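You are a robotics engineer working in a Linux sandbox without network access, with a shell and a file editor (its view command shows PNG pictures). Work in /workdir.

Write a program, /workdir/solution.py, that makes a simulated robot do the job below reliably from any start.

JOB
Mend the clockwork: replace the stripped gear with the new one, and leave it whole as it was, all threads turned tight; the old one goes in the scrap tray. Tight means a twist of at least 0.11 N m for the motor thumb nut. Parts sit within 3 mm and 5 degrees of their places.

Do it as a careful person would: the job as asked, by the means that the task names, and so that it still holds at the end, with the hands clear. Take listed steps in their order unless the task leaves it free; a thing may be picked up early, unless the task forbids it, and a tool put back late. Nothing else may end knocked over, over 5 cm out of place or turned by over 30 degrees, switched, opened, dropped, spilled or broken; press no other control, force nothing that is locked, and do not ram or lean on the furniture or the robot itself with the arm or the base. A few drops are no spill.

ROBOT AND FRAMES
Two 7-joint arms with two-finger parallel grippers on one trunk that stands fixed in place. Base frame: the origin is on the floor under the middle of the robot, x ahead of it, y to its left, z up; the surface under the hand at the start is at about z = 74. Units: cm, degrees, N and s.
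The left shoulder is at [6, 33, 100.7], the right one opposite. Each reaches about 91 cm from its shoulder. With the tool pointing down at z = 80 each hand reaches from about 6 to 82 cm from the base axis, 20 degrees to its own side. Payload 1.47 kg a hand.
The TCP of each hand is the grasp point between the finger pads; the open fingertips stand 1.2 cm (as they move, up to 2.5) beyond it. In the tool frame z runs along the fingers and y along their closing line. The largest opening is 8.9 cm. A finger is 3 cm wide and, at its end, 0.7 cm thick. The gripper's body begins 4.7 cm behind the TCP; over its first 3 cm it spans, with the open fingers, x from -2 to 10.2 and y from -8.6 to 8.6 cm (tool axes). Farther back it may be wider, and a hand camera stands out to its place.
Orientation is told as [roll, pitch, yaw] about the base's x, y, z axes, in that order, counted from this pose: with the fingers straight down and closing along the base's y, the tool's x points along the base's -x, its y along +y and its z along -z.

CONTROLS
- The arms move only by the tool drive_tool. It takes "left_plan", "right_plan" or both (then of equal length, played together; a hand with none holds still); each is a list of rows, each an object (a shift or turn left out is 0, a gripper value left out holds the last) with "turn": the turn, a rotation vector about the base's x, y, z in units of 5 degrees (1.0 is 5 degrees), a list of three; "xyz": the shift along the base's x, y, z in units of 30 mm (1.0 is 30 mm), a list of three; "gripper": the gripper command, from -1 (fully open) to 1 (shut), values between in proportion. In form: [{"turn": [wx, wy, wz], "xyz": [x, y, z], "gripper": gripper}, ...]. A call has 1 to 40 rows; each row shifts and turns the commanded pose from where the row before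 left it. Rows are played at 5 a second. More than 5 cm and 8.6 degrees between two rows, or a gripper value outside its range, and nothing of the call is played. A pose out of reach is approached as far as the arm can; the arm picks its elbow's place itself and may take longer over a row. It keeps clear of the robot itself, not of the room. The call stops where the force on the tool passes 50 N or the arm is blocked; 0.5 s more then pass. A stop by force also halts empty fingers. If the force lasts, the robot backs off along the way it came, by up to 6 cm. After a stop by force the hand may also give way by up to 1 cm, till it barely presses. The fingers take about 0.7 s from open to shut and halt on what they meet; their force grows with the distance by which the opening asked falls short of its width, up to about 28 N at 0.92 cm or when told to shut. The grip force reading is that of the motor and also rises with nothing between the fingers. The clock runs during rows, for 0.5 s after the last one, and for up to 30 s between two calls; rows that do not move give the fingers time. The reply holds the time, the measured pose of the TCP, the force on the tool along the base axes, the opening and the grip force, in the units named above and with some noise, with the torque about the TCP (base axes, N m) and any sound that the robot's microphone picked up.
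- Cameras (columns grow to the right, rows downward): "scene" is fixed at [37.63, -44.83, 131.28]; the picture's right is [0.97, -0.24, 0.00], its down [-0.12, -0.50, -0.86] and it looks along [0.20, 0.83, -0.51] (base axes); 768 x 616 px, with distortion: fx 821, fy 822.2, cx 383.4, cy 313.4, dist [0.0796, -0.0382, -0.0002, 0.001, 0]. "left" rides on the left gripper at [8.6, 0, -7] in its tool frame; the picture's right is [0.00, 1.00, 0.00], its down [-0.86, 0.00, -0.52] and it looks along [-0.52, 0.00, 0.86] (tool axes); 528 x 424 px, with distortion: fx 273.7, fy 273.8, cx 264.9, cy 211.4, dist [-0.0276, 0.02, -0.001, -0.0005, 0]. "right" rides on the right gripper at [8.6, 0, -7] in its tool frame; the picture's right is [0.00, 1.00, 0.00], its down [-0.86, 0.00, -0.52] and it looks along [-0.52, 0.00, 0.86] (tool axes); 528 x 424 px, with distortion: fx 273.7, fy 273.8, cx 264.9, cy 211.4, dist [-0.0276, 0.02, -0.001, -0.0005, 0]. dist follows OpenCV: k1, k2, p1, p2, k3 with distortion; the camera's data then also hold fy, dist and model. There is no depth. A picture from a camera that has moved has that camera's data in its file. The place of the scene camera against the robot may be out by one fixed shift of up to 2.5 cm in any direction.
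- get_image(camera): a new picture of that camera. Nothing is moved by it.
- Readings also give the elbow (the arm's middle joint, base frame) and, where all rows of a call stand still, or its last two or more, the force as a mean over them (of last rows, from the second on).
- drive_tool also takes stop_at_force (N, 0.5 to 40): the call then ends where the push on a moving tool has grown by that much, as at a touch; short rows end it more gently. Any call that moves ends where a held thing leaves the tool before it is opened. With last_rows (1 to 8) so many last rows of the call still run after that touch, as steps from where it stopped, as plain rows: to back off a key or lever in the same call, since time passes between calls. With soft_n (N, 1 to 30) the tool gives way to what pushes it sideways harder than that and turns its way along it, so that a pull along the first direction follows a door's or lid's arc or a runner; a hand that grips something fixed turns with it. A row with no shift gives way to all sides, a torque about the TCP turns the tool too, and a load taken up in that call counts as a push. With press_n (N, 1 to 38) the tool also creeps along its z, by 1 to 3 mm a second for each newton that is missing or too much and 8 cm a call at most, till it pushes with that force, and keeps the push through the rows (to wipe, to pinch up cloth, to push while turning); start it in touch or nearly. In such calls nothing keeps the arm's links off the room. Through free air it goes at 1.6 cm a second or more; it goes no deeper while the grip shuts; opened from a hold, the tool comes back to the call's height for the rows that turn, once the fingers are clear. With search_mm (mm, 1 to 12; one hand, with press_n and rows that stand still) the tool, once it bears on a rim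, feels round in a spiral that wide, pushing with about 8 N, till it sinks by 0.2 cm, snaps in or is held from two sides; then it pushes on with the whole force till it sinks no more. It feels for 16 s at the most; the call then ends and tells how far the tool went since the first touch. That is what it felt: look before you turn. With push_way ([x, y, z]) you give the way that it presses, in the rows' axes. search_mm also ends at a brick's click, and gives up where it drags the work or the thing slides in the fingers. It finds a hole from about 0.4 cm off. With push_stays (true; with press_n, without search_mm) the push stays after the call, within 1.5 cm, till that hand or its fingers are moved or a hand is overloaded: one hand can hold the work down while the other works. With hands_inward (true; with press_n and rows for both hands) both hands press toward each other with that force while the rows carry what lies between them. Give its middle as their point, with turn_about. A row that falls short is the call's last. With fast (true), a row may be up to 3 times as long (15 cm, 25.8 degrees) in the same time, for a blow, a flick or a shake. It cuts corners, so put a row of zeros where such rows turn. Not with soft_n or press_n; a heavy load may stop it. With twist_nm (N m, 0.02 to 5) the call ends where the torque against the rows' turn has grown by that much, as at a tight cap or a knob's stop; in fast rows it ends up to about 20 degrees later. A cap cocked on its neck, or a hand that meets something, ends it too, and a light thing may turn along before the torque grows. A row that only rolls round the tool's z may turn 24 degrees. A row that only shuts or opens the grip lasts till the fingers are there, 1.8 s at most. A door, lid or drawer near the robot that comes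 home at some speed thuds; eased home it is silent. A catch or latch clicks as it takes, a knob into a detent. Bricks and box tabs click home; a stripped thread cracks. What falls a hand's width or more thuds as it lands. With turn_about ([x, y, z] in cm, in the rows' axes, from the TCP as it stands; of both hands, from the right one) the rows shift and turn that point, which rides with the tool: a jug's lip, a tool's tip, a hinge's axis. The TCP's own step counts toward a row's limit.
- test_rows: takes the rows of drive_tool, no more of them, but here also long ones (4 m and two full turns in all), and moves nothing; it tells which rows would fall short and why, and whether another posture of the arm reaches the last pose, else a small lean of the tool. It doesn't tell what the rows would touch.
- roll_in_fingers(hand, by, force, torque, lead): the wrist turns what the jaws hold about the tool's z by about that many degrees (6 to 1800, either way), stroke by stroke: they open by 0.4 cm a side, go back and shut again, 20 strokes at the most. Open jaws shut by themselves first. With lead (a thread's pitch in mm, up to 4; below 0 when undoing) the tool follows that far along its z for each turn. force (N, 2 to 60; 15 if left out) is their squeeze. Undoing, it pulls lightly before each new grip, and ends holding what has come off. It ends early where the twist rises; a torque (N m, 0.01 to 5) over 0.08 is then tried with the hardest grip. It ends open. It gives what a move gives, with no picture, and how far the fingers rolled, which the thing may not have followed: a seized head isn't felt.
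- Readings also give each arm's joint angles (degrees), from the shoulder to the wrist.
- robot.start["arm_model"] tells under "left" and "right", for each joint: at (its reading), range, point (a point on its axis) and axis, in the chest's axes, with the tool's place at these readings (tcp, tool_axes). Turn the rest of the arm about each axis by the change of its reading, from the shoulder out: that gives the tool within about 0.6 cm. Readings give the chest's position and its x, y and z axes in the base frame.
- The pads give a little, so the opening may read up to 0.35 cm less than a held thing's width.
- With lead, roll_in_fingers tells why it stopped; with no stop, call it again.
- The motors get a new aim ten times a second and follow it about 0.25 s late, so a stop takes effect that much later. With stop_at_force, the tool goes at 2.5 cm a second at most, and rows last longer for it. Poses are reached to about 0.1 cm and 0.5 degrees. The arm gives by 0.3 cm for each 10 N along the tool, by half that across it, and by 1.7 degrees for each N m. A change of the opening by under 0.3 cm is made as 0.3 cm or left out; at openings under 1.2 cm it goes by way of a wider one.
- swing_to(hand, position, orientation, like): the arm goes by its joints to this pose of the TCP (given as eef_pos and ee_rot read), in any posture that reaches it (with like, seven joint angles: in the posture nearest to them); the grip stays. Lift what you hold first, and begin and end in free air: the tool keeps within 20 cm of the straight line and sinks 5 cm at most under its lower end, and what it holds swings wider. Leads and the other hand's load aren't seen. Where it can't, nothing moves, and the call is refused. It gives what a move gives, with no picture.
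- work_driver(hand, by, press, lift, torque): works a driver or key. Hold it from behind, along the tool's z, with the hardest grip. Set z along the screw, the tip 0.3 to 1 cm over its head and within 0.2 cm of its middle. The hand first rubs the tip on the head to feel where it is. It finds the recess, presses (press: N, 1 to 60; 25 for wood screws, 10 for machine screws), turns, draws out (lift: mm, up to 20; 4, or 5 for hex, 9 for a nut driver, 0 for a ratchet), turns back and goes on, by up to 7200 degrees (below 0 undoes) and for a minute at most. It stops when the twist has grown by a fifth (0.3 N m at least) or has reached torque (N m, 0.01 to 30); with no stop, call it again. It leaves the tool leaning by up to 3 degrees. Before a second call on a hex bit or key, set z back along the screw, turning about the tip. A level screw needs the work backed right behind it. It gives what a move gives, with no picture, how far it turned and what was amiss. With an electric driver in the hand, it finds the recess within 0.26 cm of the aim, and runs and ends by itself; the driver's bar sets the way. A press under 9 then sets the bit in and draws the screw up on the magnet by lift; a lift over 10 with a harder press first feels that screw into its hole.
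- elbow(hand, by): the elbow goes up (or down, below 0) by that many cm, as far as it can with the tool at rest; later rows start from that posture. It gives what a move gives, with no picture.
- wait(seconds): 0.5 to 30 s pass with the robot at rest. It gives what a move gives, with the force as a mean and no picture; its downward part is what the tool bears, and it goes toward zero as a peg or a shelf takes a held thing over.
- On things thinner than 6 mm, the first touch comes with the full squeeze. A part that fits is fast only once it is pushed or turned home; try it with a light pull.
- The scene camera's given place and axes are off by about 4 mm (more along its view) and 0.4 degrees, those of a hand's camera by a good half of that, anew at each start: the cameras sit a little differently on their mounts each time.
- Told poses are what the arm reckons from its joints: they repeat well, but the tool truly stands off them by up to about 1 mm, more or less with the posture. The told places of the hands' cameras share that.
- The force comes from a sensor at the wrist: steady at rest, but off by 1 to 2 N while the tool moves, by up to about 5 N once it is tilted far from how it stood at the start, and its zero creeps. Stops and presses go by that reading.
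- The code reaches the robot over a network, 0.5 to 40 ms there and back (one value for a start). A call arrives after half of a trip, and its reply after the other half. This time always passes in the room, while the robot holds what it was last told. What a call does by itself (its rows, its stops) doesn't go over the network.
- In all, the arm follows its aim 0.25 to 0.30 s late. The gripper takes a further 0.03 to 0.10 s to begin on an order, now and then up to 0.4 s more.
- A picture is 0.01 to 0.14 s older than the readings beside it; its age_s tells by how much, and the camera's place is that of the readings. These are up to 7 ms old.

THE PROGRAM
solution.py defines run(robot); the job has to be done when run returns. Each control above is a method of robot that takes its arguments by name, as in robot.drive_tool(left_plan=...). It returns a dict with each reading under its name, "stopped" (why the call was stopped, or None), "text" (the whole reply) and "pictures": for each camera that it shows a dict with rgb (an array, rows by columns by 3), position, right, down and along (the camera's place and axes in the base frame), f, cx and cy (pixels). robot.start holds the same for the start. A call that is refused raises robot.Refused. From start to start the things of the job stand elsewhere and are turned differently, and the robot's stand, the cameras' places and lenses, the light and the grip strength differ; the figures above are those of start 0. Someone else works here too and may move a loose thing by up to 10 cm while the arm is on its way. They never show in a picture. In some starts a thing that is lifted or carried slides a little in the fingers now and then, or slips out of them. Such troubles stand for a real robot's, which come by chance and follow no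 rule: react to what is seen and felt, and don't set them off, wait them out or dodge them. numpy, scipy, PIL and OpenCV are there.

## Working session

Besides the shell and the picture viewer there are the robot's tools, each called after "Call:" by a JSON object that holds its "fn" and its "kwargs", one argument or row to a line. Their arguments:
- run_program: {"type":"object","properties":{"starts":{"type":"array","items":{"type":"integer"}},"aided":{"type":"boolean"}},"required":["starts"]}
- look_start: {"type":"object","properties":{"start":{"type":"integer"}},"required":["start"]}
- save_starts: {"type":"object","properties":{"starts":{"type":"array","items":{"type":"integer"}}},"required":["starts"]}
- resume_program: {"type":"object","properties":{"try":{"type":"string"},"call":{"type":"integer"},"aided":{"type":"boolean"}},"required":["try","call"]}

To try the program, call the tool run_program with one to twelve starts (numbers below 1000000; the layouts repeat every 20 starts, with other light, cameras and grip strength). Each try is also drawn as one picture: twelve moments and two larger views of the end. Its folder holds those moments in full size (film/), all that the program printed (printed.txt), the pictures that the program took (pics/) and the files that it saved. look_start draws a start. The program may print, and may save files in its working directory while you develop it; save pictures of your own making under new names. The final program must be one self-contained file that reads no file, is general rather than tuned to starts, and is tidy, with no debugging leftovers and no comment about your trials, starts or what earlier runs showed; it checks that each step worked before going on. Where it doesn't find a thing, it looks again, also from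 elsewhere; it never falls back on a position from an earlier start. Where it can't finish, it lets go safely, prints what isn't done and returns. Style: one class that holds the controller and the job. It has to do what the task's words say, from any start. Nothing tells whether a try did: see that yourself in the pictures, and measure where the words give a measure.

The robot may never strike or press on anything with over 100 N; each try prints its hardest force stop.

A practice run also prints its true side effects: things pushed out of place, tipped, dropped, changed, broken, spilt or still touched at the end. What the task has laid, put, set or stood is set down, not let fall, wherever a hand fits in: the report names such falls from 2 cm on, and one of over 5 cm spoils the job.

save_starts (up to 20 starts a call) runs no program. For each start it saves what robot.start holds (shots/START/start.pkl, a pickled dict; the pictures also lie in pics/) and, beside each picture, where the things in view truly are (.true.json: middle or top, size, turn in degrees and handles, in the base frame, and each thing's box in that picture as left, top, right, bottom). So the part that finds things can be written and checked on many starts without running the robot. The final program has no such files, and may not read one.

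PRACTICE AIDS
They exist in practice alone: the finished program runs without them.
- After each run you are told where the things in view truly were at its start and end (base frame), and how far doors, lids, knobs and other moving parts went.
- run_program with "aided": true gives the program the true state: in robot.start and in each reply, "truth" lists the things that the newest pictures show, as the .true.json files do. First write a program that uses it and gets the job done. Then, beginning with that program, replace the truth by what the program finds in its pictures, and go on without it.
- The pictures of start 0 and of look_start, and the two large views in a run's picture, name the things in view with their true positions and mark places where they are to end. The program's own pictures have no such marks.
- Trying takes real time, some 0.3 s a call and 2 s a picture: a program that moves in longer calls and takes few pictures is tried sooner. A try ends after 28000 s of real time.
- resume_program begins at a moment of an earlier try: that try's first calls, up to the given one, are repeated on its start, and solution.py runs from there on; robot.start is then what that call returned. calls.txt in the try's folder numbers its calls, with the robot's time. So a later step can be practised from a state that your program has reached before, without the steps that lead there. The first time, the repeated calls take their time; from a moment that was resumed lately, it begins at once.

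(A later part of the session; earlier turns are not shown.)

```bash
cd /workdir && grep -v "cross/travel\|PIC\|fits\|^ \[" $(ls -d runs/*_start5 | tail -1)/log.txt | cut -c1-170 | head -70
```

```text
   > TRUTH second thumb nut ([51.6, 1.5, 75.0], 90)
   > scan 0.89 [51.62  1.61 74.7 ]
   > outline 0.88 [51.683  1.562 74.922] [ 0.994 -0.107 -0.022]
   > plan 5.8 0.6 (np.float64(-186.29984392040672), array([15.046, -0.384, -0.   ])) [1.1  0.   0.35] 70 [-0.342  0.     0.94 ]
   > drag [-0. -4.  0.] [51.566  1.592 78.188] -84.57779472655872 0.053914140287582145
#11 move/lower/drag 909.2 [51.58, 1.6, 78.25] [0.0, 0.1, -84.8] F [-0.4, -0.7, -0.8] T 0.02 g 0.0 19.2 el 9 j7 97 stopped in row 35 (left hand): the force on the tool cha
#12 move/lower/drag 910.3 [51.59, 1.57, 78.25] [0.1, 0.1, -84.8] F [-0.6, -0.8, -0.6] T 0.02 g 0.0 19.9 el 9 j7 97 stopped in row 2 (left hand): the force on the tool cha
#13 move/drag/recover 911.2 [51.61, 1.56, 78.24] [0.1, 0.0, -84.8] F [-0.5, -1.2, 2.0] T 0.02 g 0.0 21.1 el 9 j7 97  
#14 move/drag/recover 914.0 [51.55, -2.41, 78.18] [0.1, 0.1, -84.8] F [-0.1, -1.1, 1.7] T 0.02 g 0.0 19.5 el 8 j7 101  
#15 move/lift/travel 915.6 [51.5, -2.4, 86.55] [0.1, 0.0, -84.8] F [-0.2, -0.6, -0.6] T 0.02 g 0.0 19.8 el 10 j7 104  
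   > scan 0.86 [51.683 -0.438 74.7  ]
   > outline 0.82 [51.682 -0.439 74.9  ] [ 0.998 -0.067 -0.022]
   > plan 0.81 0.0 (np.float64(-183.83453984372022), array([-0.251, -3.741, -0.   ])) [0.9  0.   0.55] 70 [-0.423 -0.     0.906]
#27 move/lower/turn_up 940.4 [52.44, -0.44, 76.75] [0.0, 3.6, 176.4] F [-0.2, -0.9, -0.3] T 0.03 g 3.07 0.1 el 12 j7 8  
#28 set_jaws/close_on/turn_up 941.6 [52.44, -0.44, 76.76] [0.0, 3.6, 176.4] F [0.0, -0.9, -0.4] T 0.03 g 1.85 28.4 el 12 j7 8  
#29 move/lift/draw_up 942.6 [52.42, -0.46, 77.05] [0.0, 3.6, 176.4] F [-0.1, -0.9, -0.3] T 0.03 g 1.85 27.9 el 12 j7 8  
#30 move/lift/draw_up 943.7 [52.42, -0.44, 77.48] [0.0, 3.6, 176.4] F [-0.2, -0.6, -0.3] T 0.03 g 1.85 27.4 el 12 j7 9  
#31 move/lift/draw_up 946.1 [52.43, -0.44, 79.79] [0.0, 3.6, 176.4] F [-0.1, -0.8, -0.8] T 0.03 g 1.85 27.7 el 13 j7 10  
#32 move/lift/travel 947.6 [52.43, -0.43, 86.45] [0.0, 3.6, 176.4] F [-0.5, -0.9, -0.8] T 0.03 g 1.85 28.2 el 15 j7 13  
#37 move/set_down/lay_down 956.7 [40.22, 6.18, 86.43] [0.4, 69.9, -89.3] F [0.4, 0.2, -1.1] T 0.05 g 1.85 28.0 el 4 j7 118  
#38 move/set_down/lay_down 958.1 [40.31, 6.19, 78.99] [0.4, 69.9, -89.3] F [0.5, 0.2, -1.0] T 0.07 g 1.85 28.4 el 4 j7 123  
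#39 move/lower/set_down 961.8 [40.29, 6.2, 76.46] [0.4, 69.9, -89.3] F [0.5, 0.3, -0.6] T 0.07 g 1.85 27.8 el 3 j7 124 stopped in row 16 (left hand): the force on the too
#40 move/lower/set_down 962.9 [40.29, 6.2, 76.46] [0.4, 69.9, -89.3] F [0.6, 0.6, -0.7] T 0.07 g 1.85 27.8 el 3 j7 124 stopped in row 3 (left hand): the force on the tool
   > set down 0.06
#41 set_jaws/let_go/leave 963.8 [40.29, 6.2, 76.46] [0.4, 69.9, -89.3] F [0.6, 0.5, -1.0] T 0.08 g 3.11 0.0 el 3 j7 124  
#42 move/lift/let_go 965.0 [40.27, 6.16, 78.42] [0.4, 69.9, -89.3] F [0.2, 0.4, -0.9] T 0.03 g 3.11 0.0 el 3 j7 122  
#43 move/lift/let_go 966.5 [40.29, 6.17, 86.46] [0.5, 70.3, -88.8] F [0.5, 0.5, -0.9] T 0.06 g 3.11 0.1 el 4 j7 118  
   > scan 0.79 [40.285  6.864 74.7  ]
   > outline 0.59 [40.283  7.054 74.697] [-0.03  -0.018  0.999]
   > TRUTH second thumb nut ([40.3, 7.0, 74.6], 0)
```

```bash
cd /workdir && cp core.py core_v5.py && sed -i 's/^SEED=2/SEED=3/' dev/inject.py && python3 mk.py dev/inject.py
```

```text
(no output)
```

Call:
{"fn": "run_program", "kwargs": {
  "starts": [1,2,3,4,6,7,8,9,13,14,16,17],
  "aided": true
}}

```text
start 1: the program ran to its end; ended at 879 s after 525 calls; force stops 0; side effects: none; picture: runs/036_start1/film.png
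truly, at the start (base frame, cm): red spring barrel middle [59.1, 14.2, 77.5], turned -90.0 degrees; steel double gear middle [55.3, 14.2, 78.5], turned -90.0 degrees; new gear middle [61.5, 32.0, 75.1], turned -127.0 degrees; green governor middle [55.3, 8.3, 79.0], turned -90.0 degrees; yellow motor cover middle [55.3, 11.6, 79.6], turned -90.0 degrees; motor winder middle [59.1, 14.2, 80.5], turned -90.0 degrees; motor thumb nut middle [55.3, 17.8, 80.8], turned -90.0 degrees; motor thumb nut middle [55.3, 5.4, 80.8], turned -90.0 degrees; stripped gear middle [55.3, 11.2, 78.8], turned -90.0 degrees; scrap tray top [47.0, 32.4, 74.4], turned 106.0 degrees; scrap tray middle [47.0, 32.4, 75.1], turned 106.0 degrees; motor base middle [55.3, 11.6, 77.7], turned -90.0 degrees; green boiler middle [45.8, -17.7, 76.3], turned -90.0 degrees; boiler collar middle [53.3, -14.5, 74.4], turned -90.0 degrees; red buffer beam middle [37.8, -14.0, 74.5], turned -90.0 degrees; red wheelset middle [62.3, -15.9, 76.6], turned -90.0 degrees
truly, at the end (base frame, cm): red spring barrel middle [59.1, 14.2, 77.5], turned -90.0 degrees; steel double gear middle [55.3, 14.2, 78.5], turned -90.0 degrees; new gear middle [55.3, 11.2, 78.8], turned -126.0 degrees; green governor middle [55.3, 8.3, 79.0], turned -91.0 degrees; yellow motor cover middle [55.3, 11.6, 79.6], turned -90.0 degrees; motor winder middle [59.1, 14.2, 80.5], turned -90.0 degrees; motor thumb nut middle [55.3, 17.8, 80.8], turned 110.0 degrees; motor thumb nut middle [55.3, 5.4, 80.8], turned -24.0 degrees; stripped gear middle [47.1, 32.6, 75.5], turned -87.0 degrees; scrap tray top [47.0, 32.4, 74.4], turned 106.0 degrees; scrap tray middle [47.0, 32.4, 75.1], turned 106.0 degrees; motor base middle [55.3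, 11.6, 77.7], turned -90.0 degrees; engine frame middle [40.3, -46.5, 78.5], turned -90.0 degrees; roof screw middle [44.8, -63.9, 75.2], turned -90.0 degrees; roof screw middle [44.8, -67.1, 75.2], turned -90.0 degrees; screw stand middle [44.8, -65.5, 74.5], turned -90.0 degrees
INJECT first thumb nut at [ 0.  -6.2 10.4] 
the first thumb nut slipped out of the fingers
INJECT cover at [-6.  -1.2 12.5] refit
the cover slipped out of the fingers
INJECT first thumb nut at [-0.  -6.2 11.1] refit
the first thumb nut slipped out of the fingers
the jaws shut to 0.73 cm on the second thumb nut
The clockwork is mended.

start 2: the program ran to its end; ended at 750 s after 456 calls; force stops 0; side effects: none; picture: runs/036_start2/film.png
truly, at the start (base frame, cm): red spring barrel middle [49.1, 19.2, 77.5], turned -90.0 degrees; steel double gear middle [45.3, 19.2, 78.5], turned -90.0 degrees; new gear middle [40.4, 39.2, 75.1], turned 39.0 degrees; green governor middle [45.3, 13.3, 79.0], turned -90.0 degrees; yellow motor cover middle [45.3, 16.6, 79.6], turned -90.0 degrees; motor winder middle [49.1, 19.2, 80.5], turned -90.0 degrees; motor thumb nut middle [45.3, 22.8, 80.8], turned -90.0 degrees; motor thumb nut middle [45.3, 10.4, 80.8], turned -90.0 degrees; stripped gear middle [45.3, 16.2, 78.8], turned -90.0 degrees; scrap tray top [31.8, 32.0, 74.4], turned -90.0 degrees; red wheelset middle [52.3, -10.9, 76.6], turned -90.0 degrees; boiler collar middle [43.3, -9.5, 74.4], turned -90.0 degrees; scrap tray middle [31.8, 32.0, 75.1], turned -90.0 degrees; motor base middle [45.3, 16.6, 77.7], turned -90.0 degrees; green boiler middle [35.8, -12.7, 76.3], turned -90.0 degrees; red wheelset middle [52.3, -16.5, 76.6], turned -90.0 degrees
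truly, at the end (base frame, cm): red spring barrel middle [49.0, 19.3, 77.5], turned -90.0 degrees; steel double gear middle [45.2, 19.3, 78.5], turned -90.0 degrees; new gear middle [45.2, 16.3, 78.8], turned 38.0 degrees; green governor middle [45.2, 13.4, 79.0], turned -91.0 degrees; yellow motor cover middle [45.2, 16.7, 79.6], turned -90.0 degrees; motor winder middle [49.0, 19.3, 80.5], turned -90.0 degrees; motor thumb nut middle [45.2, 22.9, 80.8], turned -179.0 degrees; motor thumb nut middle [45.2, 10.5, 80.8], turned 125.0 degrees; stripped gear middle [31.9, 32.3, 75.5], turned -90.0 degrees; scrap tray top [31.8, 32.0, 74.4], turned -90.0 degrees; scrap tray middle [31.8, 32.0, 75.1], turned -90.0 degrees; motor base middle [45.2, 16.7, 77.7], turned -90.0 degrees; engine frame middle [30.3, -41.5, 78.5], turned -90.0 degrees; roof screw middle [34.8, -58.9, 75.2], turned -90.0 degrees; roof screw middle [34.8, -62.1, 75.2], turned -90.0 degrees; screw stand middle [34.8, -60.5, 74.5], turned -90.0 degrees
INJECT first thumb nut at [ -1.1 -14.    5.3] 
the first thumb nut slipped out of the fingers
INJECT second thumb nut at [-3.8 -3.4 12.5] 
the second thumb nut slipped out of the fingers
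INJECT governor at [ 0.  -3.3  7.8] 
the governor slipped out of the fingers
The clockwork is mended.

start 3: the program ran to its end; ended at 835 s after 512 calls; force stops 0; side effects: none; picture: runs/036_start3/film.png
truly, at the start (base frame, cm): red spring barrel middle [49.1, 14.2, 77.5], turned -90.0 degrees; steel double gear middle [45.3, 14.2, 78.5], turned -90.0 degrees; new gear middle [58.5, 5.6, 75.1], turned -136.0 degrees; green governor middle [45.3, 8.3, 79.0], turned -90.0 degrees; yellow motor cover middle [45.3, 11.6, 79.6], turned -90.0 degrees; motor winder middle [49.1, 14.2, 80.5], turned -90.0 degrees; motor thumb nut middle [45.3, 17.8, 80.8], turned -90.0 degrees; motor thumb nut middle [45.3, 5.4, 80.8], turned -90.0 degrees; stripped gear middle [45.3, 11.2, 78.8], turned -90.0 degrees; scrap tray top [50.7, 29.5, 74.4], turned 157.0 degrees; green boiler middle [35.8, -17.7, 76.3], turned -90.0 degrees; boiler collar middle [43.3, -14.5, 74.4], turned -90.0 degrees; scrap tray middle [50.7, 29.5, 75.1], turned 157.0 degrees; red wheelset middle [52.3, -15.9, 76.6], turned -90.0 degrees; red buffer beam middle [27.8, -14.0, 74.5], turned -90.0 degrees; boiler collar middle [43.3, -20.7, 74.4], turned -90.0 degrees
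truly, at the end (base frame, cm): red spring barrel middle [49.0, 14.4, 77.5], turned -90.0 degrees; steel double gear middle [45.2, 14.4, 78.5], turned -90.0 degrees; new gear middle [45.2, 11.4, 78.8], turned -137.0 degrees; green governor middle [45.2, 8.5, 79.0], turned -90.0 degrees; yellow motor cover middle [45.2, 11.8, 79.6], turned -90.0 degrees; motor winder middle [49.0, 14.4, 80.5], turned -90.0 degrees; motor thumb nut middle [45.2, 18.0, 80.8], turned -1.0 degrees; motor thumb nut middle [45.2, 5.6, 80.8], turned 121.0 degrees; stripped gear middle [50.9, 29.6, 75.5], turned -90.0 degrees; scrap tray top [50.7, 29.5, 74.4], turned 157.0 degrees; scrap tray middle [50.7, 29.5, 75.1], turned 157.0 degrees; motor base middle [45.2, 11.8, 77.7], turned -90.0 degrees; clockwork leaflet middle [74.7, 19.7, 87.3], turned -85.0 degrees; engine frame middle [30.3, -46.5, 78.5], turned -90.0 degrees; roof screw middle [34.8, -63.9, 75.2], turned -90.0 degrees; roof screw middle [34.8, -67.1, 75.2], turned -90.0 degrees
INJECT cover at [-0.  -1.2  8. ] 
the cover slipped out of the fingers
INJECT cover at [-18.5  -3.2   3.6] refit
the cover slipped out of the fingers
the cover slipped out of the fingers
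INJECT second thumb nut at [-5.5 -8.  12.5] refit
the second thumb nut slipped out of the fingers
The clockwork is mended.

start 4: the program ran to its end; ended at 736 s after 445 calls; force stops 0; side effects: none; picture: runs/036_start4/film.png
truly, at the start (base frame, cm): red spring barrel middle [59.1, 24.2, 77.5], turned -90.0 degrees; steel double gear middle [55.3, 24.2, 78.5], turned -90.0 degrees; new gear middle [50.8, 43.1, 75.1], turned 119.0 degrees; yellow motor cover middle [55.3, 21.6, 79.6], turned -90.0 degrees; motor winder middle [59.1, 24.2, 80.5], turned -90.0 degrees; motor thumb nut middle [55.3, 27.8, 80.8], turned -90.0 degrees; motor thumb nut middle [55.3, 15.4, 80.8], turned -90.0 degrees; stripped gear middle [55.3, 21.2, 78.8], turned -90.0 degrees; scrap tray top [41.8, 37.0, 74.4], turned -90.0 degrees; green boiler middle [45.8, -7.7, 76.3], turned -90.0 degrees; boiler collar middle [53.3, -4.5, 74.4], turned -90.0 degrees; red buffer beam middle [37.8, -4.0, 74.5], turned -90.0 degrees; red wheelset middle [62.3, -5.9, 76.6], turned -90.0 degrees; boiler collar middle [53.3, -10.7, 74.4], turned -90.0 degrees; red buffer beam middle [37.8, -10.5, 74.5], turned -90.0 degrees; scrap tray middle [41.8, 37.0, 75.1], turned -90.0 degrees
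truly, at the end (base frame, cm): red spring barrel middle [59.1, 24.2, 77.5], turned -90.0 degrees; steel double gear middle [55.3, 24.2, 78.5], turned -90.0 degrees; new gear middle [55.3, 21.2, 78.8], turned 117.0 degrees; yellow motor cover middle [55.4, 21.5, 79.6], turned -90.0 degrees; motor winder middle [59.1, 24.2, 80.5], turned -90.0 degrees; motor thumb nut middle [55.3, 27.8, 80.8], turned 96.0 degrees; motor thumb nut middle [55.4, 15.4, 80.8], turned 108.0 degrees; stripped gear middle [41.9, 37.2, 75.5], turned -91.0 degrees; scrap tray top [41.8, 37.0, 74.4], turned -90.0 degrees; scrap tray middle [41.8, 37.0, 75.1], turned -90.0 degrees; motor base middle [55.3, 21.6, 77.7], turned -90.0 degrees; roof screw middle [44.8, -53.9, 75.2], turned -90.0 degrees; roof screw middle [44.8, -57.1, 75.2], turned -90.0 degrees; screw stand middle [44.8, -55.5, 74.5], turned -90.0 degrees; engine frame middle [40.3, -36.5, 78.5], turned -90.0 degrees; cross screwdriver middle [46.3, -68.0, 75.5], turned 0.0 degrees
INJECT governor at [ 0.  -3.3  8.6] 
the governor slipped out of the fingers
INJECT stripped gear at [-0.  -0.3  7.7] 
the stripped gear slipped out of the fingers
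INJECT cover at [-14.4  -2.4  12.5] refit
the cover slipped out of the fingers
The clockwork is mended.

start 6: the program ran to its end; ended at 1056 s after 613 calls; force stops 0; side effects: none; picture: runs/036_start6/film.png
truly, at the start (base frame, cm): red spring barrel middle [59.1, 14.2, 77.5], turned -90.0 degrees; steel double gear middle [55.3, 14.2, 78.5], turned -90.0 degrees; new gear middle [57.7, 30.4, 75.1], turned 137.0 degrees; yellow motor cover middle [55.3, 11.6, 79.6], turned -90.0 degrees; motor winder middle [59.1, 14.2, 80.5], turned -90.0 degrees; motor thumb nut middle [55.3, 17.8, 80.8], turned -90.0 degrees; motor thumb nut middle [55.3, 5.4, 80.8], turned -90.0 degrees; stripped gear middle [55.3, 11.2, 78.8], turned -90.0 degrees; scrap tray top [45.5, 27.4, 74.4], turned 28.0 degrees; green boiler middle [45.8, -17.7, 76.3], turned -90.0 degrees; boiler collar middle [53.3, -14.5, 74.4], turned -90.0 degrees; red buffer beam middle [37.8, -14.0, 74.5], turned -90.0 degrees; motor base middle [55.3, 11.6, 77.7], turned -90.0 degrees; red wheelset middle [62.3, -15.9, 76.6], turned -90.0 degrees; scrap tray middle [45.5, 27.4, 75.1], turned 28.0 degrees; boiler collar middle [53.3, -20.7, 74.4], turned -90.0 degrees
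truly, at the end (base frame, cm): red spring barrel middle [59.1, 14.1, 77.5], turned -90.0 degrees; steel double gear middle [55.3, 14.1, 78.5], turned -90.0 degrees; new gear middle [55.4, 11.1, 78.8], turned 138.0 degrees; yellow motor cover middle [55.4, 11.5, 79.6], turned -90.0 degrees; motor winder middle [59.2, 14.1, 80.5], turned -90.0 degrees; motor thumb nut middle [55.3, 17.7, 80.8], turned 102.0 degrees; stripped gear middle [45.6, 27.5, 75.5], turned -93.0 degrees; scrap tray top [45.5, 27.4, 74.4], turned 28.0 degrees; scrap tray middle [45.5, 27.4, 75.1], turned 28.0 degrees; motor base middle [55.4, 11.5, 77.7], turned -90.0 degrees; engine frame middle [40.3, -46.5, 78.5], turned -90.0 degrees; roof screw middle [44.8, -63.9, 75.2], turned -90.0 degrees; roof screw middle [44.8, -67.1, 75.2], turned -90.0 degrees; screw stand middle [44.8, -65.5, 74.5], turned -90.0 degrees; clockwork leaflet middle [80.1, 15.1, 87.3], turned -93.0 degrees; white lantern middle [37.8, -32.5, 75.1], turned -90.0 degrees
INJECT stripped gear at [ 0.  -0.4  7.7] 
the stripped gear slipped out of the fingers
INJECT cover at [-18.5  -3.2  12.5] refit
the cover slipped out of the fingers
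the cover has shifted in the fingers
INJECT first thumb nut at [-0.2 -8.2 12.5] refit
the first thumb nut slipped out of the fingers
the first thumb nut slipped out of the fingers
the first thumb nut slipped out of the fingers
the first thumb nut slipped out of the fingers
the second thumb nut has shifted in the fingers
The clockwork is mended.

start 7: the program ran to its end; ended at 892 s after 528 calls; force stops 0; side effects: none; picture: runs/036_start7/film.png
truly, at the start (base frame, cm): red spring barrel middle [59.1, 14.2, 77.5], turned -90.0 degrees; steel double gear middle [55.3, 14.2, 78.5], turned -90.0 degrees; new gear middle [51.0, 35.8, 75.1], turned 123.0 degrees; yellow motor cover middle [55.3, 11.6, 79.6], turned -90.0 degrees; motor winder middle [59.1, 14.2, 80.5], turned -90.0 degrees; motor thumb nut middle [55.3, 17.8, 80.8], turned -90.0 degrees; motor thumb nut middle [55.3, 5.4, 80.8], turned -90.0 degrees; stripped gear middle [55.3, 11.2, 78.8], turned -90.0 degrees; scrap tray top [41.8, 27.0, 74.4], turned -90.0 degrees; scrap tray middle [41.8, 27.0, 75.1], turned -90.0 degrees; motor base middle [55.3, 11.6, 77.7], turned -90.0 degrees; green boiler middle [45.8, -17.7, 76.3], turned -90.0 degrees; boiler collar middle [53.3, -14.5, 74.4], turned -90.0 degrees; red buffer beam middle [37.8, -14.0, 74.5], turned -90.0 degrees; red wheelset middle [62.3, -15.9, 76.6], turned -90.0 degrees; boiler collar middle [53.3, -20.7, 74.4], turned -90.0 degrees
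truly, at the end (base frame, cm): red spring barrel middle [59.0, 14.2, 77.5], turned -90.0 degrees; steel double gear middle [55.2, 14.2, 78.5], turned -90.0 degrees; new gear middle [55.2, 11.2, 78.8], turned 155.0 degrees; yellow motor cover middle [55.2, 11.6, 79.6], turned -90.0 degrees; motor winder middle [59.1, 14.2, 80.5], turned -90.0 degrees; motor thumb nut middle [55.3, 17.8, 80.8], turned 84.0 degrees; motor thumb nut middle [55.2, 5.4, 80.8], turned 122.0 degrees; stripped gear middle [41.9, 27.2, 75.5], turned -89.0 degrees; scrap tray top [41.8, 27.0, 74.4], turned -90.0 degrees; scrap tray middle [41.8, 27.0, 75.1], turned -90.0 degrees; motor base middle [55.2, 11.6, 77.7], turned -90.0 degrees; engine frame middle [40.3, -46.5, 78.5], turned -90.0 degrees; roof screw middle [44.8, -63.9, 75.2], turned -90.0 degrees; roof screw middle [44.8, -67.1, 75.2], turned -90.0 degrees; screw stand middle [44.8, -65.5, 74.5], turned -90.0 degrees; white lantern middle [37.8, -32.5, 75.1], turned -90.0 degrees
INJECT governor at [-0.1 -3.3  8. ] 
the governor slipped out of the fingers
INJECT governor at [-11.4  -1.9   6.7] refit
the governor slipped out of the fingers
the first thumb nut slipped out of the fingers
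the second thumb nut slipped out of the fingers
INJECT second thumb nut at [ -6.6 -10.4   4.3] refit
the second thumb nut slipped out of the fingers
The clockwork is mended.

start 8: the program ran to its end; ended at 679 s after 421 calls; force stops 0; side effects: none; picture: runs/036_start8/film.png
truly, at the start (base frame, cm): red spring barrel middle [69.1, 14.2, 77.5], turned -90.0 degrees; steel double gear middle [65.3, 14.2, 78.5], turned -90.0 degrees; new gear middle [61.8, 32.7, 75.1], turned -79.0 degrees; yellow motor cover middle [65.3, 11.6, 79.6], turned -90.0 degrees; motor winder middle [69.1, 14.2, 80.5], turned -90.0 degrees; motor thumb nut middle [65.3, 17.8, 80.8], turned -90.0 degrees; motor thumb nut middle [65.3, 5.4, 80.8], turned -90.0 degrees; stripped gear middle [65.3, 11.2, 78.8], turned -90.0 degrees; scrap tray top [51.8, 27.0, 74.4], turned -90.0 degrees; scrap tray middle [51.8, 27.0, 75.1], turned -90.0 degrees; red buffer beam middle [47.8, -14.0, 74.5], turned -90.0 degrees; red buffer beam middle [47.8, -20.5, 74.5], turned -90.0 degrees; green boiler middle [55.8, -17.7, 76.3], turned -90.0 degrees; steel whistle middle [47.8, -27.5, 75.2], turned -90.0 degrees; white lantern middle [47.8, -32.5, 75.1], turned -90.0 degrees; boiler collar middle [63.3, -14.5, 74.4], turned -90.0 degrees
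truly, at the end (base frame, cm): red spring barrel middle [69.1, 14.2, 77.5], turned -90.0 degrees; steel double gear middle [65.3, 14.2, 78.5], turned -90.0 degrees; new gear middle [65.2, 11.2, 78.8], turned -73.0 degrees; yellow motor cover middle [65.3, 11.6, 79.6], turned -90.0 degrees; motor winder middle [69.0, 14.2, 80.5], turned -90.0 degrees; motor thumb nut middle [65.2, 17.8, 80.8], turned 82.0 degrees; motor thumb nut middle [65.3, 5.4, 80.8], turned 113.0 degrees; stripped gear middle [51.9, 27.2, 75.5], turned -90.0 degrees; scrap tray top [51.8, 27.0, 74.4], turned -90.0 degrees; scrap tray middle [51.8, 27.0, 75.1], turned -90.0 degrees; motor base middle [65.3, 11.6, 77.7], turned -90.0 degrees; engine frame middle [50.3, -46.5, 78.5], turned -90.0 degrees; roof screw middle [54.8, -63.9, 75.2], turned -90.0 degrees; roof screw middle [54.8, -67.1, 75.2], turned -90.0 degrees; white lantern middle [47.8, -32.5, 75.1], turned -90.0 degrees; screw stand middle [54.8, -65.5, 74.5], turned -90.0 degrees
INJECT second thumb nut at [ -7.2 -12.1  12.5] 
the second thumb nut slipped out of the fingers
INJECT governor at [-0.  -3.3  8.9] 
the governor slipped out of the fingers
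INJECT new gear at [-3.4 21.1  4.7] refit
the new gear slipped out of the fingers
The clockwork is mended.

start 9: the program ran to its end; ended at 816 s after 491 calls; force stops 0; side effects: none; picture: runs/036_start9/film.png
truly, at the start (base frame, cm): red spring barrel middle [49.1, 14.2, 77.5], turned -90.0 degrees; steel double gear middle [45.3, 14.2, 78.5], turned -90.0 degrees; new gear middle [50.8, 24.4, 75.1], turned 167.0 degrees; green governor middle [45.3, 8.3, 79.0], turned -90.0 degrees; yellow motor cover middle [45.3, 11.6, 79.6], turned -90.0 degrees; motor winder middle [49.1, 14.2, 80.5], turned -90.0 degrees; motor thumb nut middle [45.3, 17.8, 80.8], turned -90.0 degrees; motor thumb nut middle [45.3, 5.4, 80.8], turned -90.0 degrees; stripped gear middle [45.3, 11.2, 78.8], turned -90.0 degrees; scrap tray top [39.8, 35.1, 74.4], turned 48.0 degrees; motor base middle [45.3, 11.6, 77.7], turned -90.0 degrees; clockwork leaflet middle [70.3, -1.5, 87.3], turned -90.0 degrees; red wheelset middle [52.3, -15.9, 76.6], turned -90.0 degrees; boiler collar middle [43.3, -14.5, 74.4], turned -90.0 degrees; green boiler middle [35.8, -17.7, 76.3], turned -90.0 degrees; red wheelset middle [52.3, -21.5, 76.6], turned -90.0 degrees
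truly, at the end (base frame, cm): red spring barrel middle [49.0, 14.2, 77.5], turned -90.0 degrees; steel double gear middle [45.2, 14.2, 78.5], turned -90.0 degrees; yellow motor cover middle [45.3, 11.6, 79.6], turned -90.0 degrees; motor winder middle [49.0, 14.2, 80.5], turned -90.0 degrees; motor thumb nut middle [45.2, 17.8, 80.8], turned 115.0 degrees; motor thumb nut middle [45.3, 5.4, 80.8], turned -21.0 degrees; stripped gear middle [40.3, 35.4, 75.5], turned -132.0 degrees; scrap tray top [39.8, 35.1, 74.4], turned 48.0 degrees; scrap tray middle [39.8, 35.1, 75.1], turned 48.0 degrees; engine frame middle [30.3, -46.5, 78.5], turned -90.0 degrees; motor base middle [45.3, 11.6, 77.7], turned -90.0 degrees; roof screw middle [34.8, -63.9, 75.2], turned -90.0 degrees; roof screw middle [34.8, -67.1, 75.2], turned -90.0 degrees; screw stand middle [34.8, -65.5, 74.5], turned -90.0 degrees; green coal bunker middle [43.3, -64.5, 75.3], turned -90.0 degrees; display track middle [46.3, -46.5, 75.3], turned -90.0 degrees
INJECT first thumb nut at [-0.  -6.2 10.6] 
the first thumb nut slipped out of the fingers
INJECT new gear at [ 5.5 12.9  4.2] refit
the new gear slipped out of the fingers
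INJECT governor at [-11.5  -2.1  12.5] refit
the governor slipped out of the fingers
The clockwork is mended.

start 13: the program ran to its end; ended at 892 s after 525 calls; force stops 0; side effects: none; picture: runs/036_start13/film.png
truly, at the start (base frame, cm): red spring barrel middle [49.1, 19.2, 77.5], turned -90.0 degrees; steel double gear middle [45.3, 19.2, 78.5], turned -90.0 degrees; new gear middle [30.8, 27.9, 75.1], turned 14.0 degrees; green governor middle [45.3, 13.3, 79.0], turned -90.0 degrees; yellow motor cover middle [45.3, 16.6, 79.6], turned -90.0 degrees; motor winder middle [49.1, 19.2, 80.5], turned -90.0 degrees; motor thumb nut middle [45.3, 22.8, 80.8], turned -90.0 degrees; motor thumb nut middle [45.3, 10.4, 80.8], turned -90.0 degrees; stripped gear middle [45.3, 16.2, 78.8], turned -90.0 degrees; scrap tray top [39.9, 40.1, 74.4], turned -7.0 degrees; red wheelset middle [52.3, -10.9, 76.6], turned -90.0 degrees; boiler collar middle [43.3, -9.5, 74.4], turned -90.0 degrees; red wheelset middle [52.3, -16.5, 76.6], turned -90.0 degrees; green boiler middle [35.8, -12.7, 76.3], turned -90.0 degrees; boiler collar middle [43.3, -15.7, 74.4], turned -90.0 degrees; motor base middle [45.3, 16.6, 77.7], turned -90.0 degrees
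truly, at the end (base frame, cm): red spring barrel middle [49.0, 19.2, 77.5], turned -90.0 degrees; steel double gear middle [45.2, 19.2, 78.5], turned -90.0 degrees; new gear middle [45.2, 16.2, 78.8], turned 29.0 degrees; yellow motor cover middle [45.2, 16.6, 79.6], turned -90.0 degrees; motor winder middle [49.0, 19.2, 80.5], turned -90.0 degrees; motor thumb nut middle [45.2, 22.8, 80.8], turned 28.0 degrees; motor thumb nut middle [45.2, 10.4, 80.8], turned 123.0 degrees; stripped gear middle [40.1, 40.2, 75.5], turned -96.0 degrees; scrap tray top [39.9, 40.1, 74.4], turned -7.0 degrees; scrap tray middle [39.9, 40.1, 75.1], turned -7.0 degrees; motor base middle [45.2, 16.6, 77.7], turned -90.0 degrees; engine frame middle [30.3, -41.5, 78.5], turned -90.0 degrees; roof screw middle [34.8, -58.9, 75.2], turned -90.0 degrees; roof screw middle [34.8, -62.1, 75.2], turned -90.0 degrees; screw stand middle [34.8, -60.5, 74.5], turned -90.0 degrees; green coal bunker middle [43.3, -59.5, 75.3], turned -90.0 degrees
INJECT new gear at [-11.    8.6  12.5] refit
the new gear slipped out of the fingers
INJECT cover at [-6.1 -1.2 12.5] refit
the cover slipped out of the fingers
INJECT second thumb nut at [ -8.1 -13.    4.3] refit
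the second thumb nut slipped out of the fingers
The clockwork is mended.

start 14: the program ran to its end; ended at 898 s after 534 calls; force stops 0; side effects: none; picture: runs/036_start14/film.png
truly, at the start (base frame, cm): red spring barrel middle [69.1, 14.2, 77.5], turned -90.0 degrees; steel double gear middle [65.3, 14.2, 78.5], turned -90.0 degrees; new gear middle [70.2, 25.5, 75.1], turned -158.0 degrees; yellow motor cover middle [65.3, 11.6, 79.6], turned -90.0 degrees; motor winder middle [69.1, 14.2, 80.5], turned -90.0 degrees; motor thumb nut middle [65.3, 17.8, 80.8], turned -90.0 degrees; motor thumb nut middle [65.3, 5.4, 80.8], turned -90.0 degrees; stripped gear middle [65.3, 11.2, 78.8], turned -90.0 degrees; scrap tray top [59.0, 35.9, 74.4], turned -165.0 degrees; scrap tray middle [59.0, 35.9, 75.1], turned -165.0 degrees; red buffer beam middle [47.8, -14.0, 74.5], turned -90.0 degrees; green boiler middle [55.8, -17.7, 76.3], turned -90.0 degrees; red buffer beam middle [47.8, -20.5, 74.5], turned -90.0 degrees; boiler collar middle [63.3, -14.5, 74.4], turned -90.0 degrees; motor base middle [65.3, 11.6, 77.7], turned -90.0 degrees; steel whistle middle [47.8, -27.5, 75.2], turned -90.0 degrees
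truly, at the end (base frame, cm): red spring barrel middle [69.1, 14.2, 77.5], turned -90.0 degrees; steel double gear middle [65.3, 14.2, 78.5], turned -90.0 degrees; new gear middle [65.4, 11.2, 78.8], turned -158.0 degrees; yellow motor cover middle [65.4, 11.6, 79.6], turned -90.0 degrees; motor winder middle [69.2, 14.2, 80.5], turned -90.0 degrees; motor thumb nut middle [65.4, 17.8, 80.8], turned -56.0 degrees; motor thumb nut middle [65.3, 5.4, 80.8], turned -36.0 degrees; stripped gear middle [59.1, 36.2, 75.5], turned -49.0 degrees; scrap tray top [59.0, 35.9, 74.4], turned -165.0 degrees; scrap tray middle [59.0, 35.9, 75.1], turned -165.0 degrees; motor base middle [65.4, 11.6, 77.7], turned -90.0 degrees; engine frame middle [50.3, -46.5, 78.5], turned -90.0 degrees; roof screw middle [54.8, -63.9, 75.2], turned -90.0 degrees; roof screw middle [54.8, -67.1, 75.2], turned -90.0 degrees; white lantern middle [47.8, -32.5, 75.1], turned -90.0 degrees; screw stand middle [54.8, -65.5, 74.5], turned -90.0 degrees
INJECT second thumb nut at [ 0.   6.2 12.5] 
the second thumb nut slipped out of the fingers
INJECT cover at [-0.  -1.2  8.5] 
the cover slipped out of the fingers
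the new gear has shifted in the fingers
the governor slipped out of the fingers
INJECT first thumb nut at [-0.9 -8.1 12.5] refit
the first thumb nut slipped out of the fingers
The clockwork is mended.

start 16: the program ran to its end; ended at 742 s after 462 calls; force stops 0; side effects: none; picture: runs/036_start16/film.png
truly, at the start (base frame, cm): red spring barrel middle [49.1, 14.2, 77.5], turned -90.0 degrees; steel double gear middle [45.3, 14.2, 78.5], turned -90.0 degrees; new gear middle [49.3, 24.7, 75.1], turned -139.0 degrees; green governor middle [45.3, 8.3, 79.0], turned -90.0 degrees; yellow motor cover middle [45.3, 11.6, 79.6], turned -90.0 degrees; motor winder middle [49.1, 14.2, 80.5], turned -90.0 degrees; motor thumb nut middle [45.3, 17.8, 80.8], turned -90.0 degrees; motor thumb nut middle [45.3, 5.4, 80.8], turned -90.0 degrees; stripped gear middle [45.3, 11.2, 78.8], turned -90.0 degrees; scrap tray top [34.6, 28.1, 74.4], turned -80.0 degrees; motor base middle [45.3, 11.6, 77.7], turned -90.0 degrees; clockwork leaflet middle [66.4, 13.3, 87.3], turned -94.0 degrees; red wheelset middle [52.3, -15.9, 76.6], turned -90.0 degrees; boiler collar middle [43.3, -14.5, 74.4], turned -90.0 degrees; green boiler middle [35.8, -17.7, 76.3], turned -90.0 degrees; red wheelset middle [52.3, -21.5, 76.6], turned -90.0 degrees
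truly, at the end (base frame, cm): red spring barrel middle [49.0, 14.1, 77.5], turned -90.0 degrees; steel double gear middle [45.2, 14.1, 78.5], turned -90.0 degrees; new gear middle [45.2, 11.1, 78.8], turned -139.0 degrees; green governor middle [45.2, 8.2, 79.0], turned -90.0 degrees; yellow motor cover middle [45.2, 11.5, 79.6], turned -90.0 degrees; motor winder middle [49.0, 14.1, 80.5], turned -90.0 degrees; motor thumb nut middle [45.2, 17.7, 80.8], turned 105.0 degrees; motor thumb nut middle [45.2, 5.3, 80.8], turned -26.0 degrees; stripped gear middle [34.7, 28.4, 75.5], turned -91.0 degrees; scrap tray top [34.6, 28.1, 74.4], turned -81.0 degrees; scrap tray middle [34.6, 28.1, 75.1], turned -81.0 degrees; motor base middle [45.2, 11.5, 77.7], turned -90.0 degrees; engine frame middle [30.3, -46.5, 78.5], turned -90.0 degrees; roof screw middle [34.8, -63.9, 75.2], turned -90.0 degrees; roof screw middle [34.8, -67.1, 75.2], turned -90.0 degrees; screw stand middle [34.8, -65.5, 74.5], turned -90.0 degrees
INJECT first thumb nut at [ 0.  -6.2 12.5] 
the first thumb nut slipped out of the fingers
INJECT cover at [ 0.1 -1.2 12.5] 
the cover slipped out of the fingers
INJECT stripped gear at [ 0.  -0.4 12.5] 
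the stripped gear slipped out of the fingers
The clockwork is mended.

start 17: the program ran to its end; ended at 825 s after 482 calls; force stops 0; side effects: none; picture: runs/036_start17/film.png
truly, at the start (base frame, cm): red spring barrel middle [54.1, 19.2, 77.5], turned -90.0 degrees; steel double gear middle [50.3, 19.2, 78.5], turned -90.0 degrees; new gear middle [61.9, 18.3, 75.1], turned -156.0 degrees; green governor middle [50.3, 13.3, 79.0], turned -90.0 degrees; yellow motor cover middle [50.3, 16.6, 79.6], turned -90.0 degrees; motor winder middle [54.1, 19.2, 80.5], turned -90.0 degrees; motor thumb nut middle [50.3, 22.8, 80.8], turned -90.0 degrees; motor thumb nut middle [50.3, 10.4, 80.8], turned -90.0 degrees; stripped gear middle [50.3, 16.2, 78.8], turned -90.0 degrees; scrap tray top [48.0, 40.0, 74.4], turned -43.0 degrees; boiler collar middle [48.3, -9.5, 74.4], turned -90.0 degrees; scrap tray middle [48.0, 40.0, 75.1], turned -43.0 degrees; red wheelset middle [57.3, -10.9, 76.6], turned -90.0 degrees; green boiler middle [40.8, -12.7, 76.3], turned -90.0 degrees; motor base middle [50.3, 16.6, 77.7], turned -90.0 degrees; boiler collar middle [48.3, -15.7, 74.4], turned -90.0 degrees
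truly, at the end (base frame, cm): red spring barrel middle [54.0, 19.3, 77.5], turned -90.0 degrees; steel double gear middle [50.2, 19.3, 78.5], turned -90.0 degrees; new gear middle [50.1, 16.4, 78.8], turned -157.0 degrees; green governor middle [50.1, 13.4, 79.0], turned -162.0 degrees; yellow motor cover middle [50.2, 16.7, 79.6], turned -91.0 degrees; motor winder middle [54.0, 19.3, 80.5], turned -90.0 degrees; motor thumb nut middle [50.2, 22.9, 80.8], turned 91.0 degrees; motor thumb nut middle [50.1, 10.5, 80.8], turned 127.0 degrees; stripped gear middle [48.1, 40.0, 75.5], turned -87.0 degrees; scrap tray top [48.0, 40.0, 74.4], turned -43.0 degrees; scrap tray middle [48.0, 40.0, 75.1], turned -43.0 degrees; motor base middle [50.1, 16.7, 77.7], turned -90.0 degrees; engine frame middle [35.3, -41.5, 78.5], turned -90.0 degrees; roof screw middle [39.8, -58.9, 75.2], turned -90.0 degrees; roof screw middle [39.8, -62.1, 75.2], turned -90.0 degrees; screw stand middle [39.8, -60.5, 74.5], turned -90.0 degrees
INJECT first thumb nut at [ -1.  -14.    7.8] 
the first thumb nut slipped out of the fingers
INJECT governor at [-11.4  -1.9  12.5] refit
the governor slipped out of the fingers
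INJECT second thumb nut at [ 0.1  6.2 12.5] refit
the second thumb nut slipped out of the fingers
The clockwork is mended.
```

```bash
cd /workdir && grep -n -B9 -A6 "SETBACK the jaws shut" runs/036_start1/log.txt | cut -c1-190; echo ------; grep -n "SETBACK\|> plan\|> drag\|> outline\|in hand" runs/036_start6/log.txt | cut -c1-170
```

```text
491-   > spot first thumb nut 0.6 [55.36  5.62  0.  ]
492-#422 drive_tool/move/cross 709.6 [47.19, -2.44, 86.49] [-0.1, -0.1, -89.9] F [0.3, -0.1, -0.5] T -0.02 g 3.08 0.1 el 13 j7 105  
493-#423 PIC 53 find/pick_up/screw_on
494-   > spot second thumb nut 0.94 [47.24 -2.43  0.  ]
495-#424 drive_tool/move/cross 710.7 [47.22, -2.43, 86.48] [-0.1, -0.1, -90.0] F [0.3, 0.0, -0.4] T -0.01 g 3.08 0.0 el 13 j7 105  
496-#425 drive_tool/move/grasp 712.0 [47.15, -2.49, 79.04] [-0.2, -0.1, -90.0] F [0.1, -0.9, -0.7] T -0.01 g 3.08 0.0 el 10 j7 101  
497-#426 drive_tool/move/lower 714.8 [47.24, -2.47, 76.84] [-0.1, -0.1, -90.0] F [0.4, -0.1, -0.3] T 0.0 g 3.08 0.1 el 10 j7 100  
498-#427 drive_tool/set_jaws/close_on 716.0 [47.24, -2.46, 76.84] [-0.1, -0.1, -90.0] F [0.4, -0.2, -0.3] T 0.0 g 0.73 0.0 el 10 j7 100  
499-#428 drive_tool/set_jaws/close_on 717.0 [47.23, -2.46, 76.84] [-0.1, -0.1, -90.0] F [0.4, -0.2, -0.3] T 0.0 g 3.05 0.1 el 10 j7 100  
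500:   > SETBACK the jaws shut to 0.73 cm on the second thumb nut
501-#429 drive_tool/move/lift 719.7 [47.23, -2.45, 86.51] [-0.1, -0.1, -89.9] F [0.3, -0.1, -0.7] T -0.01 g 3.05 0.0 el 13 j7 105  
502-#430 drive_tool/move/cross 721.3 [47.1, -0.45, 86.48] [-0.1, -0.1, -85.4] F [0.3, -0.1, -0.4] T -0.01 g 8.88 0.1 el 13 j7 107  
503-#431 PIC 54 circle/locate/recover
504-#432 drive_tool/move/cross 724.1 [49.2, -1.98, 86.52] [-0.1, 0.0, -165.5] F [0.4, -0.2, -0.3] T -0.01 g 8.88 0.0 el 15 j7 35  
505-#433 PIC 55 circle/locate/recover
506-#434 drive_tool/move/cross 726.9 [48.16, -4.25, 86.52] [-0.1, 0.0, 114.5] F [0.1, 0.1, -0.5] T 0.0 g 8.88 0.0 el 17 j7 -36  
------
201:   > SETBACK the stripped gear slipped out of the fingers
213:   > outline 0.93 [55.51  11.288 78.024] [ 0.054 -0.127 -0.99 ]
253:   > in hand [0.04 0.02 0.  ]
278:   > in hand [0.01 0.02 0.  ]
302:   > SETBACK the cover slipped out of the fingers
316:   > outline 0.92 [37.011  9.488 74.91 ] [0.05  0.004 0.999]
337:   > in hand [ 0.03  0.06 -0.3  -0.07 -1.6   0.1 ]
350:   > SETBACK the cover has shifted in the fingers
363:   > outline 0.91 [37.088  9.461 74.893] [ 0.012 -0.002  1.   ]
384:   > in hand [ 0.02  0.02  0.04 -0.02 -0.08 -0.09]
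409:   > SETBACK the first thumb nut slipped out of the fingers
432:   > outline 0.87 [55.442 -8.148 74.842] [-0. -1.  0.]
433:   > plan 0.67 0.0 (np.float64(-270.00000000000006), array([ 0., -0.,  0.])) [0.9  0.   0.65] 70 [-0.342 -0.     0.94 ]
448:   > SETBACK the first thumb nut slipped out of the fingers
462:   > outline 0.7 [41.222  5.711 74.684] [0.01  0.042 0.999]
476:   > SETBACK the first thumb nut slipped out of the fingers
489:   > outline 0.64 [45.53   5.683 74.669] [-0.035  0.005  0.999]
490:   > plan 0.14 0.0 (np.float64(-204.01786118307297), array([-0.315, -1.985,  0.   ])) [-0.1   0.    0.45] 0 [-0. -0.  1.]
503:   > SETBACK the first thumb nut slipped out of the fingers
517:   > outline 0.87 [55.6   -2.5   74.669] [0.007 0.022 1.   ]
518:   > plan 0.14 0.0 (np.float64(-332.82884468032694), array([-1.266,  0.407,  0.   ])) [-0.1   0.    0.45] 0 [-0. -0.  1.]
519:   > drag [4. 0. 0.] [55.604 -2.488 77.719] -340.5806429463745 0.0
540:   > outline 0.93 [59.51  -2.597 74.664] [-0.026 -0.006  1.   ]
555:   > in hand [0.03 0.05 0.  ]
618:   > in hand [0.03 0.14 0.  ]
630:   > SETBACK the second thumb nut has shifted in the fingers
642:   > outline 0.68 [47.61  -2.606 74.679] [0.014 0.028 1.   ]
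659:   > in hand [0.02 0.05 0.  ]
```

```bash
cd /workdir && for d in runs/036_*; do echo $d $(grep -h "> tight\|stop at" $d/log.txt | cut -c6-60 | tr '\n' '|') maxel $(grep -o " el -\?[0-9]*" $d/log.txt | awk '{print $2}' | sort -n | tail -1); done
```

```text
runs/036_start1 stop at 2161 [-0.05, 0.17, 0.14]|tight 0.2 3|stop at 2161 [-0.07, 0.05, 0.09]|tight 0.18 17| maxel 39
runs/036_start13 stop at 2160 [-0.08, 0.15, 0.14]|tight 0.2 3|stop at 2162 [-0.03, 0.12, 0.11]|tight 0.18 1| maxel 42
runs/036_start14 stop at 2162 [-0.06, 0.05, 0.09]|tight 0.21 7|stop at 2161 [-0.12, 0.12, 0.16]|tight 0.22 7| maxel 41
runs/036_start16 stop at 2161 [-0.12, 0.1, 0.16]|tight 0.22 2|stop at 2156 [-0.04, 0.07, 0.15]|tight 0.22 3| maxel 39
runs/036_start17 stop at 2159 [-0.07, 0.16, 0.18]|tight 0.21 3|stop at 2161 [-0.09, 0.08, 0.12]|tight 0.19 1| maxel 43
runs/036_start2 stop at 2158 [-0.1, 0.18, 0.23]|tight 0.19 3|stop at 2162 [-0.06, 0.13, 0.15]|tight 0.18 1| maxel 39
runs/036_start3 stop at 2163 [-0.11, 0.15, 0.23]|tight 0.21 3|stop at 2165 [-0.07, 0.17, 0.14]|tight 0.23 7| maxel 38
runs/036_start4 stop at 2162 [-0.07, 0.15, 0.13]|tight 0.23 2|stop at 2162 [-0.06, 0.11, 0.19]|tight 0.2 1| maxel 44
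runs/036_start6 stop at 2161 [-0.06, 0.11, 0.09]|tight 0.2 2|stop at 2164 [-0.05, 0.22, 0.17]|tight 0.26 5| maxel 38
runs/036_start7 stop at 2160 [-0.09, 0.09, 0.23]|tight 0.2 4|stop at 2161 [0.0, 0.11, 0.13]|tight 0.21 3| maxel 40
runs/036_start8 stop at 2161 [-0.01, 0.05, 0.11]|tight 0.19 7|stop at 2162 [-0.02, 0.09, 0.07]|tight 0.22 3| maxel 37
runs/036_start9 stop at 2160 [-0.08, 0.14, 0.23]|tight 0.19 1|stop at 2163 [-0.05, 0.09, 0.13]|tight 0.19 7| maxel 44
```

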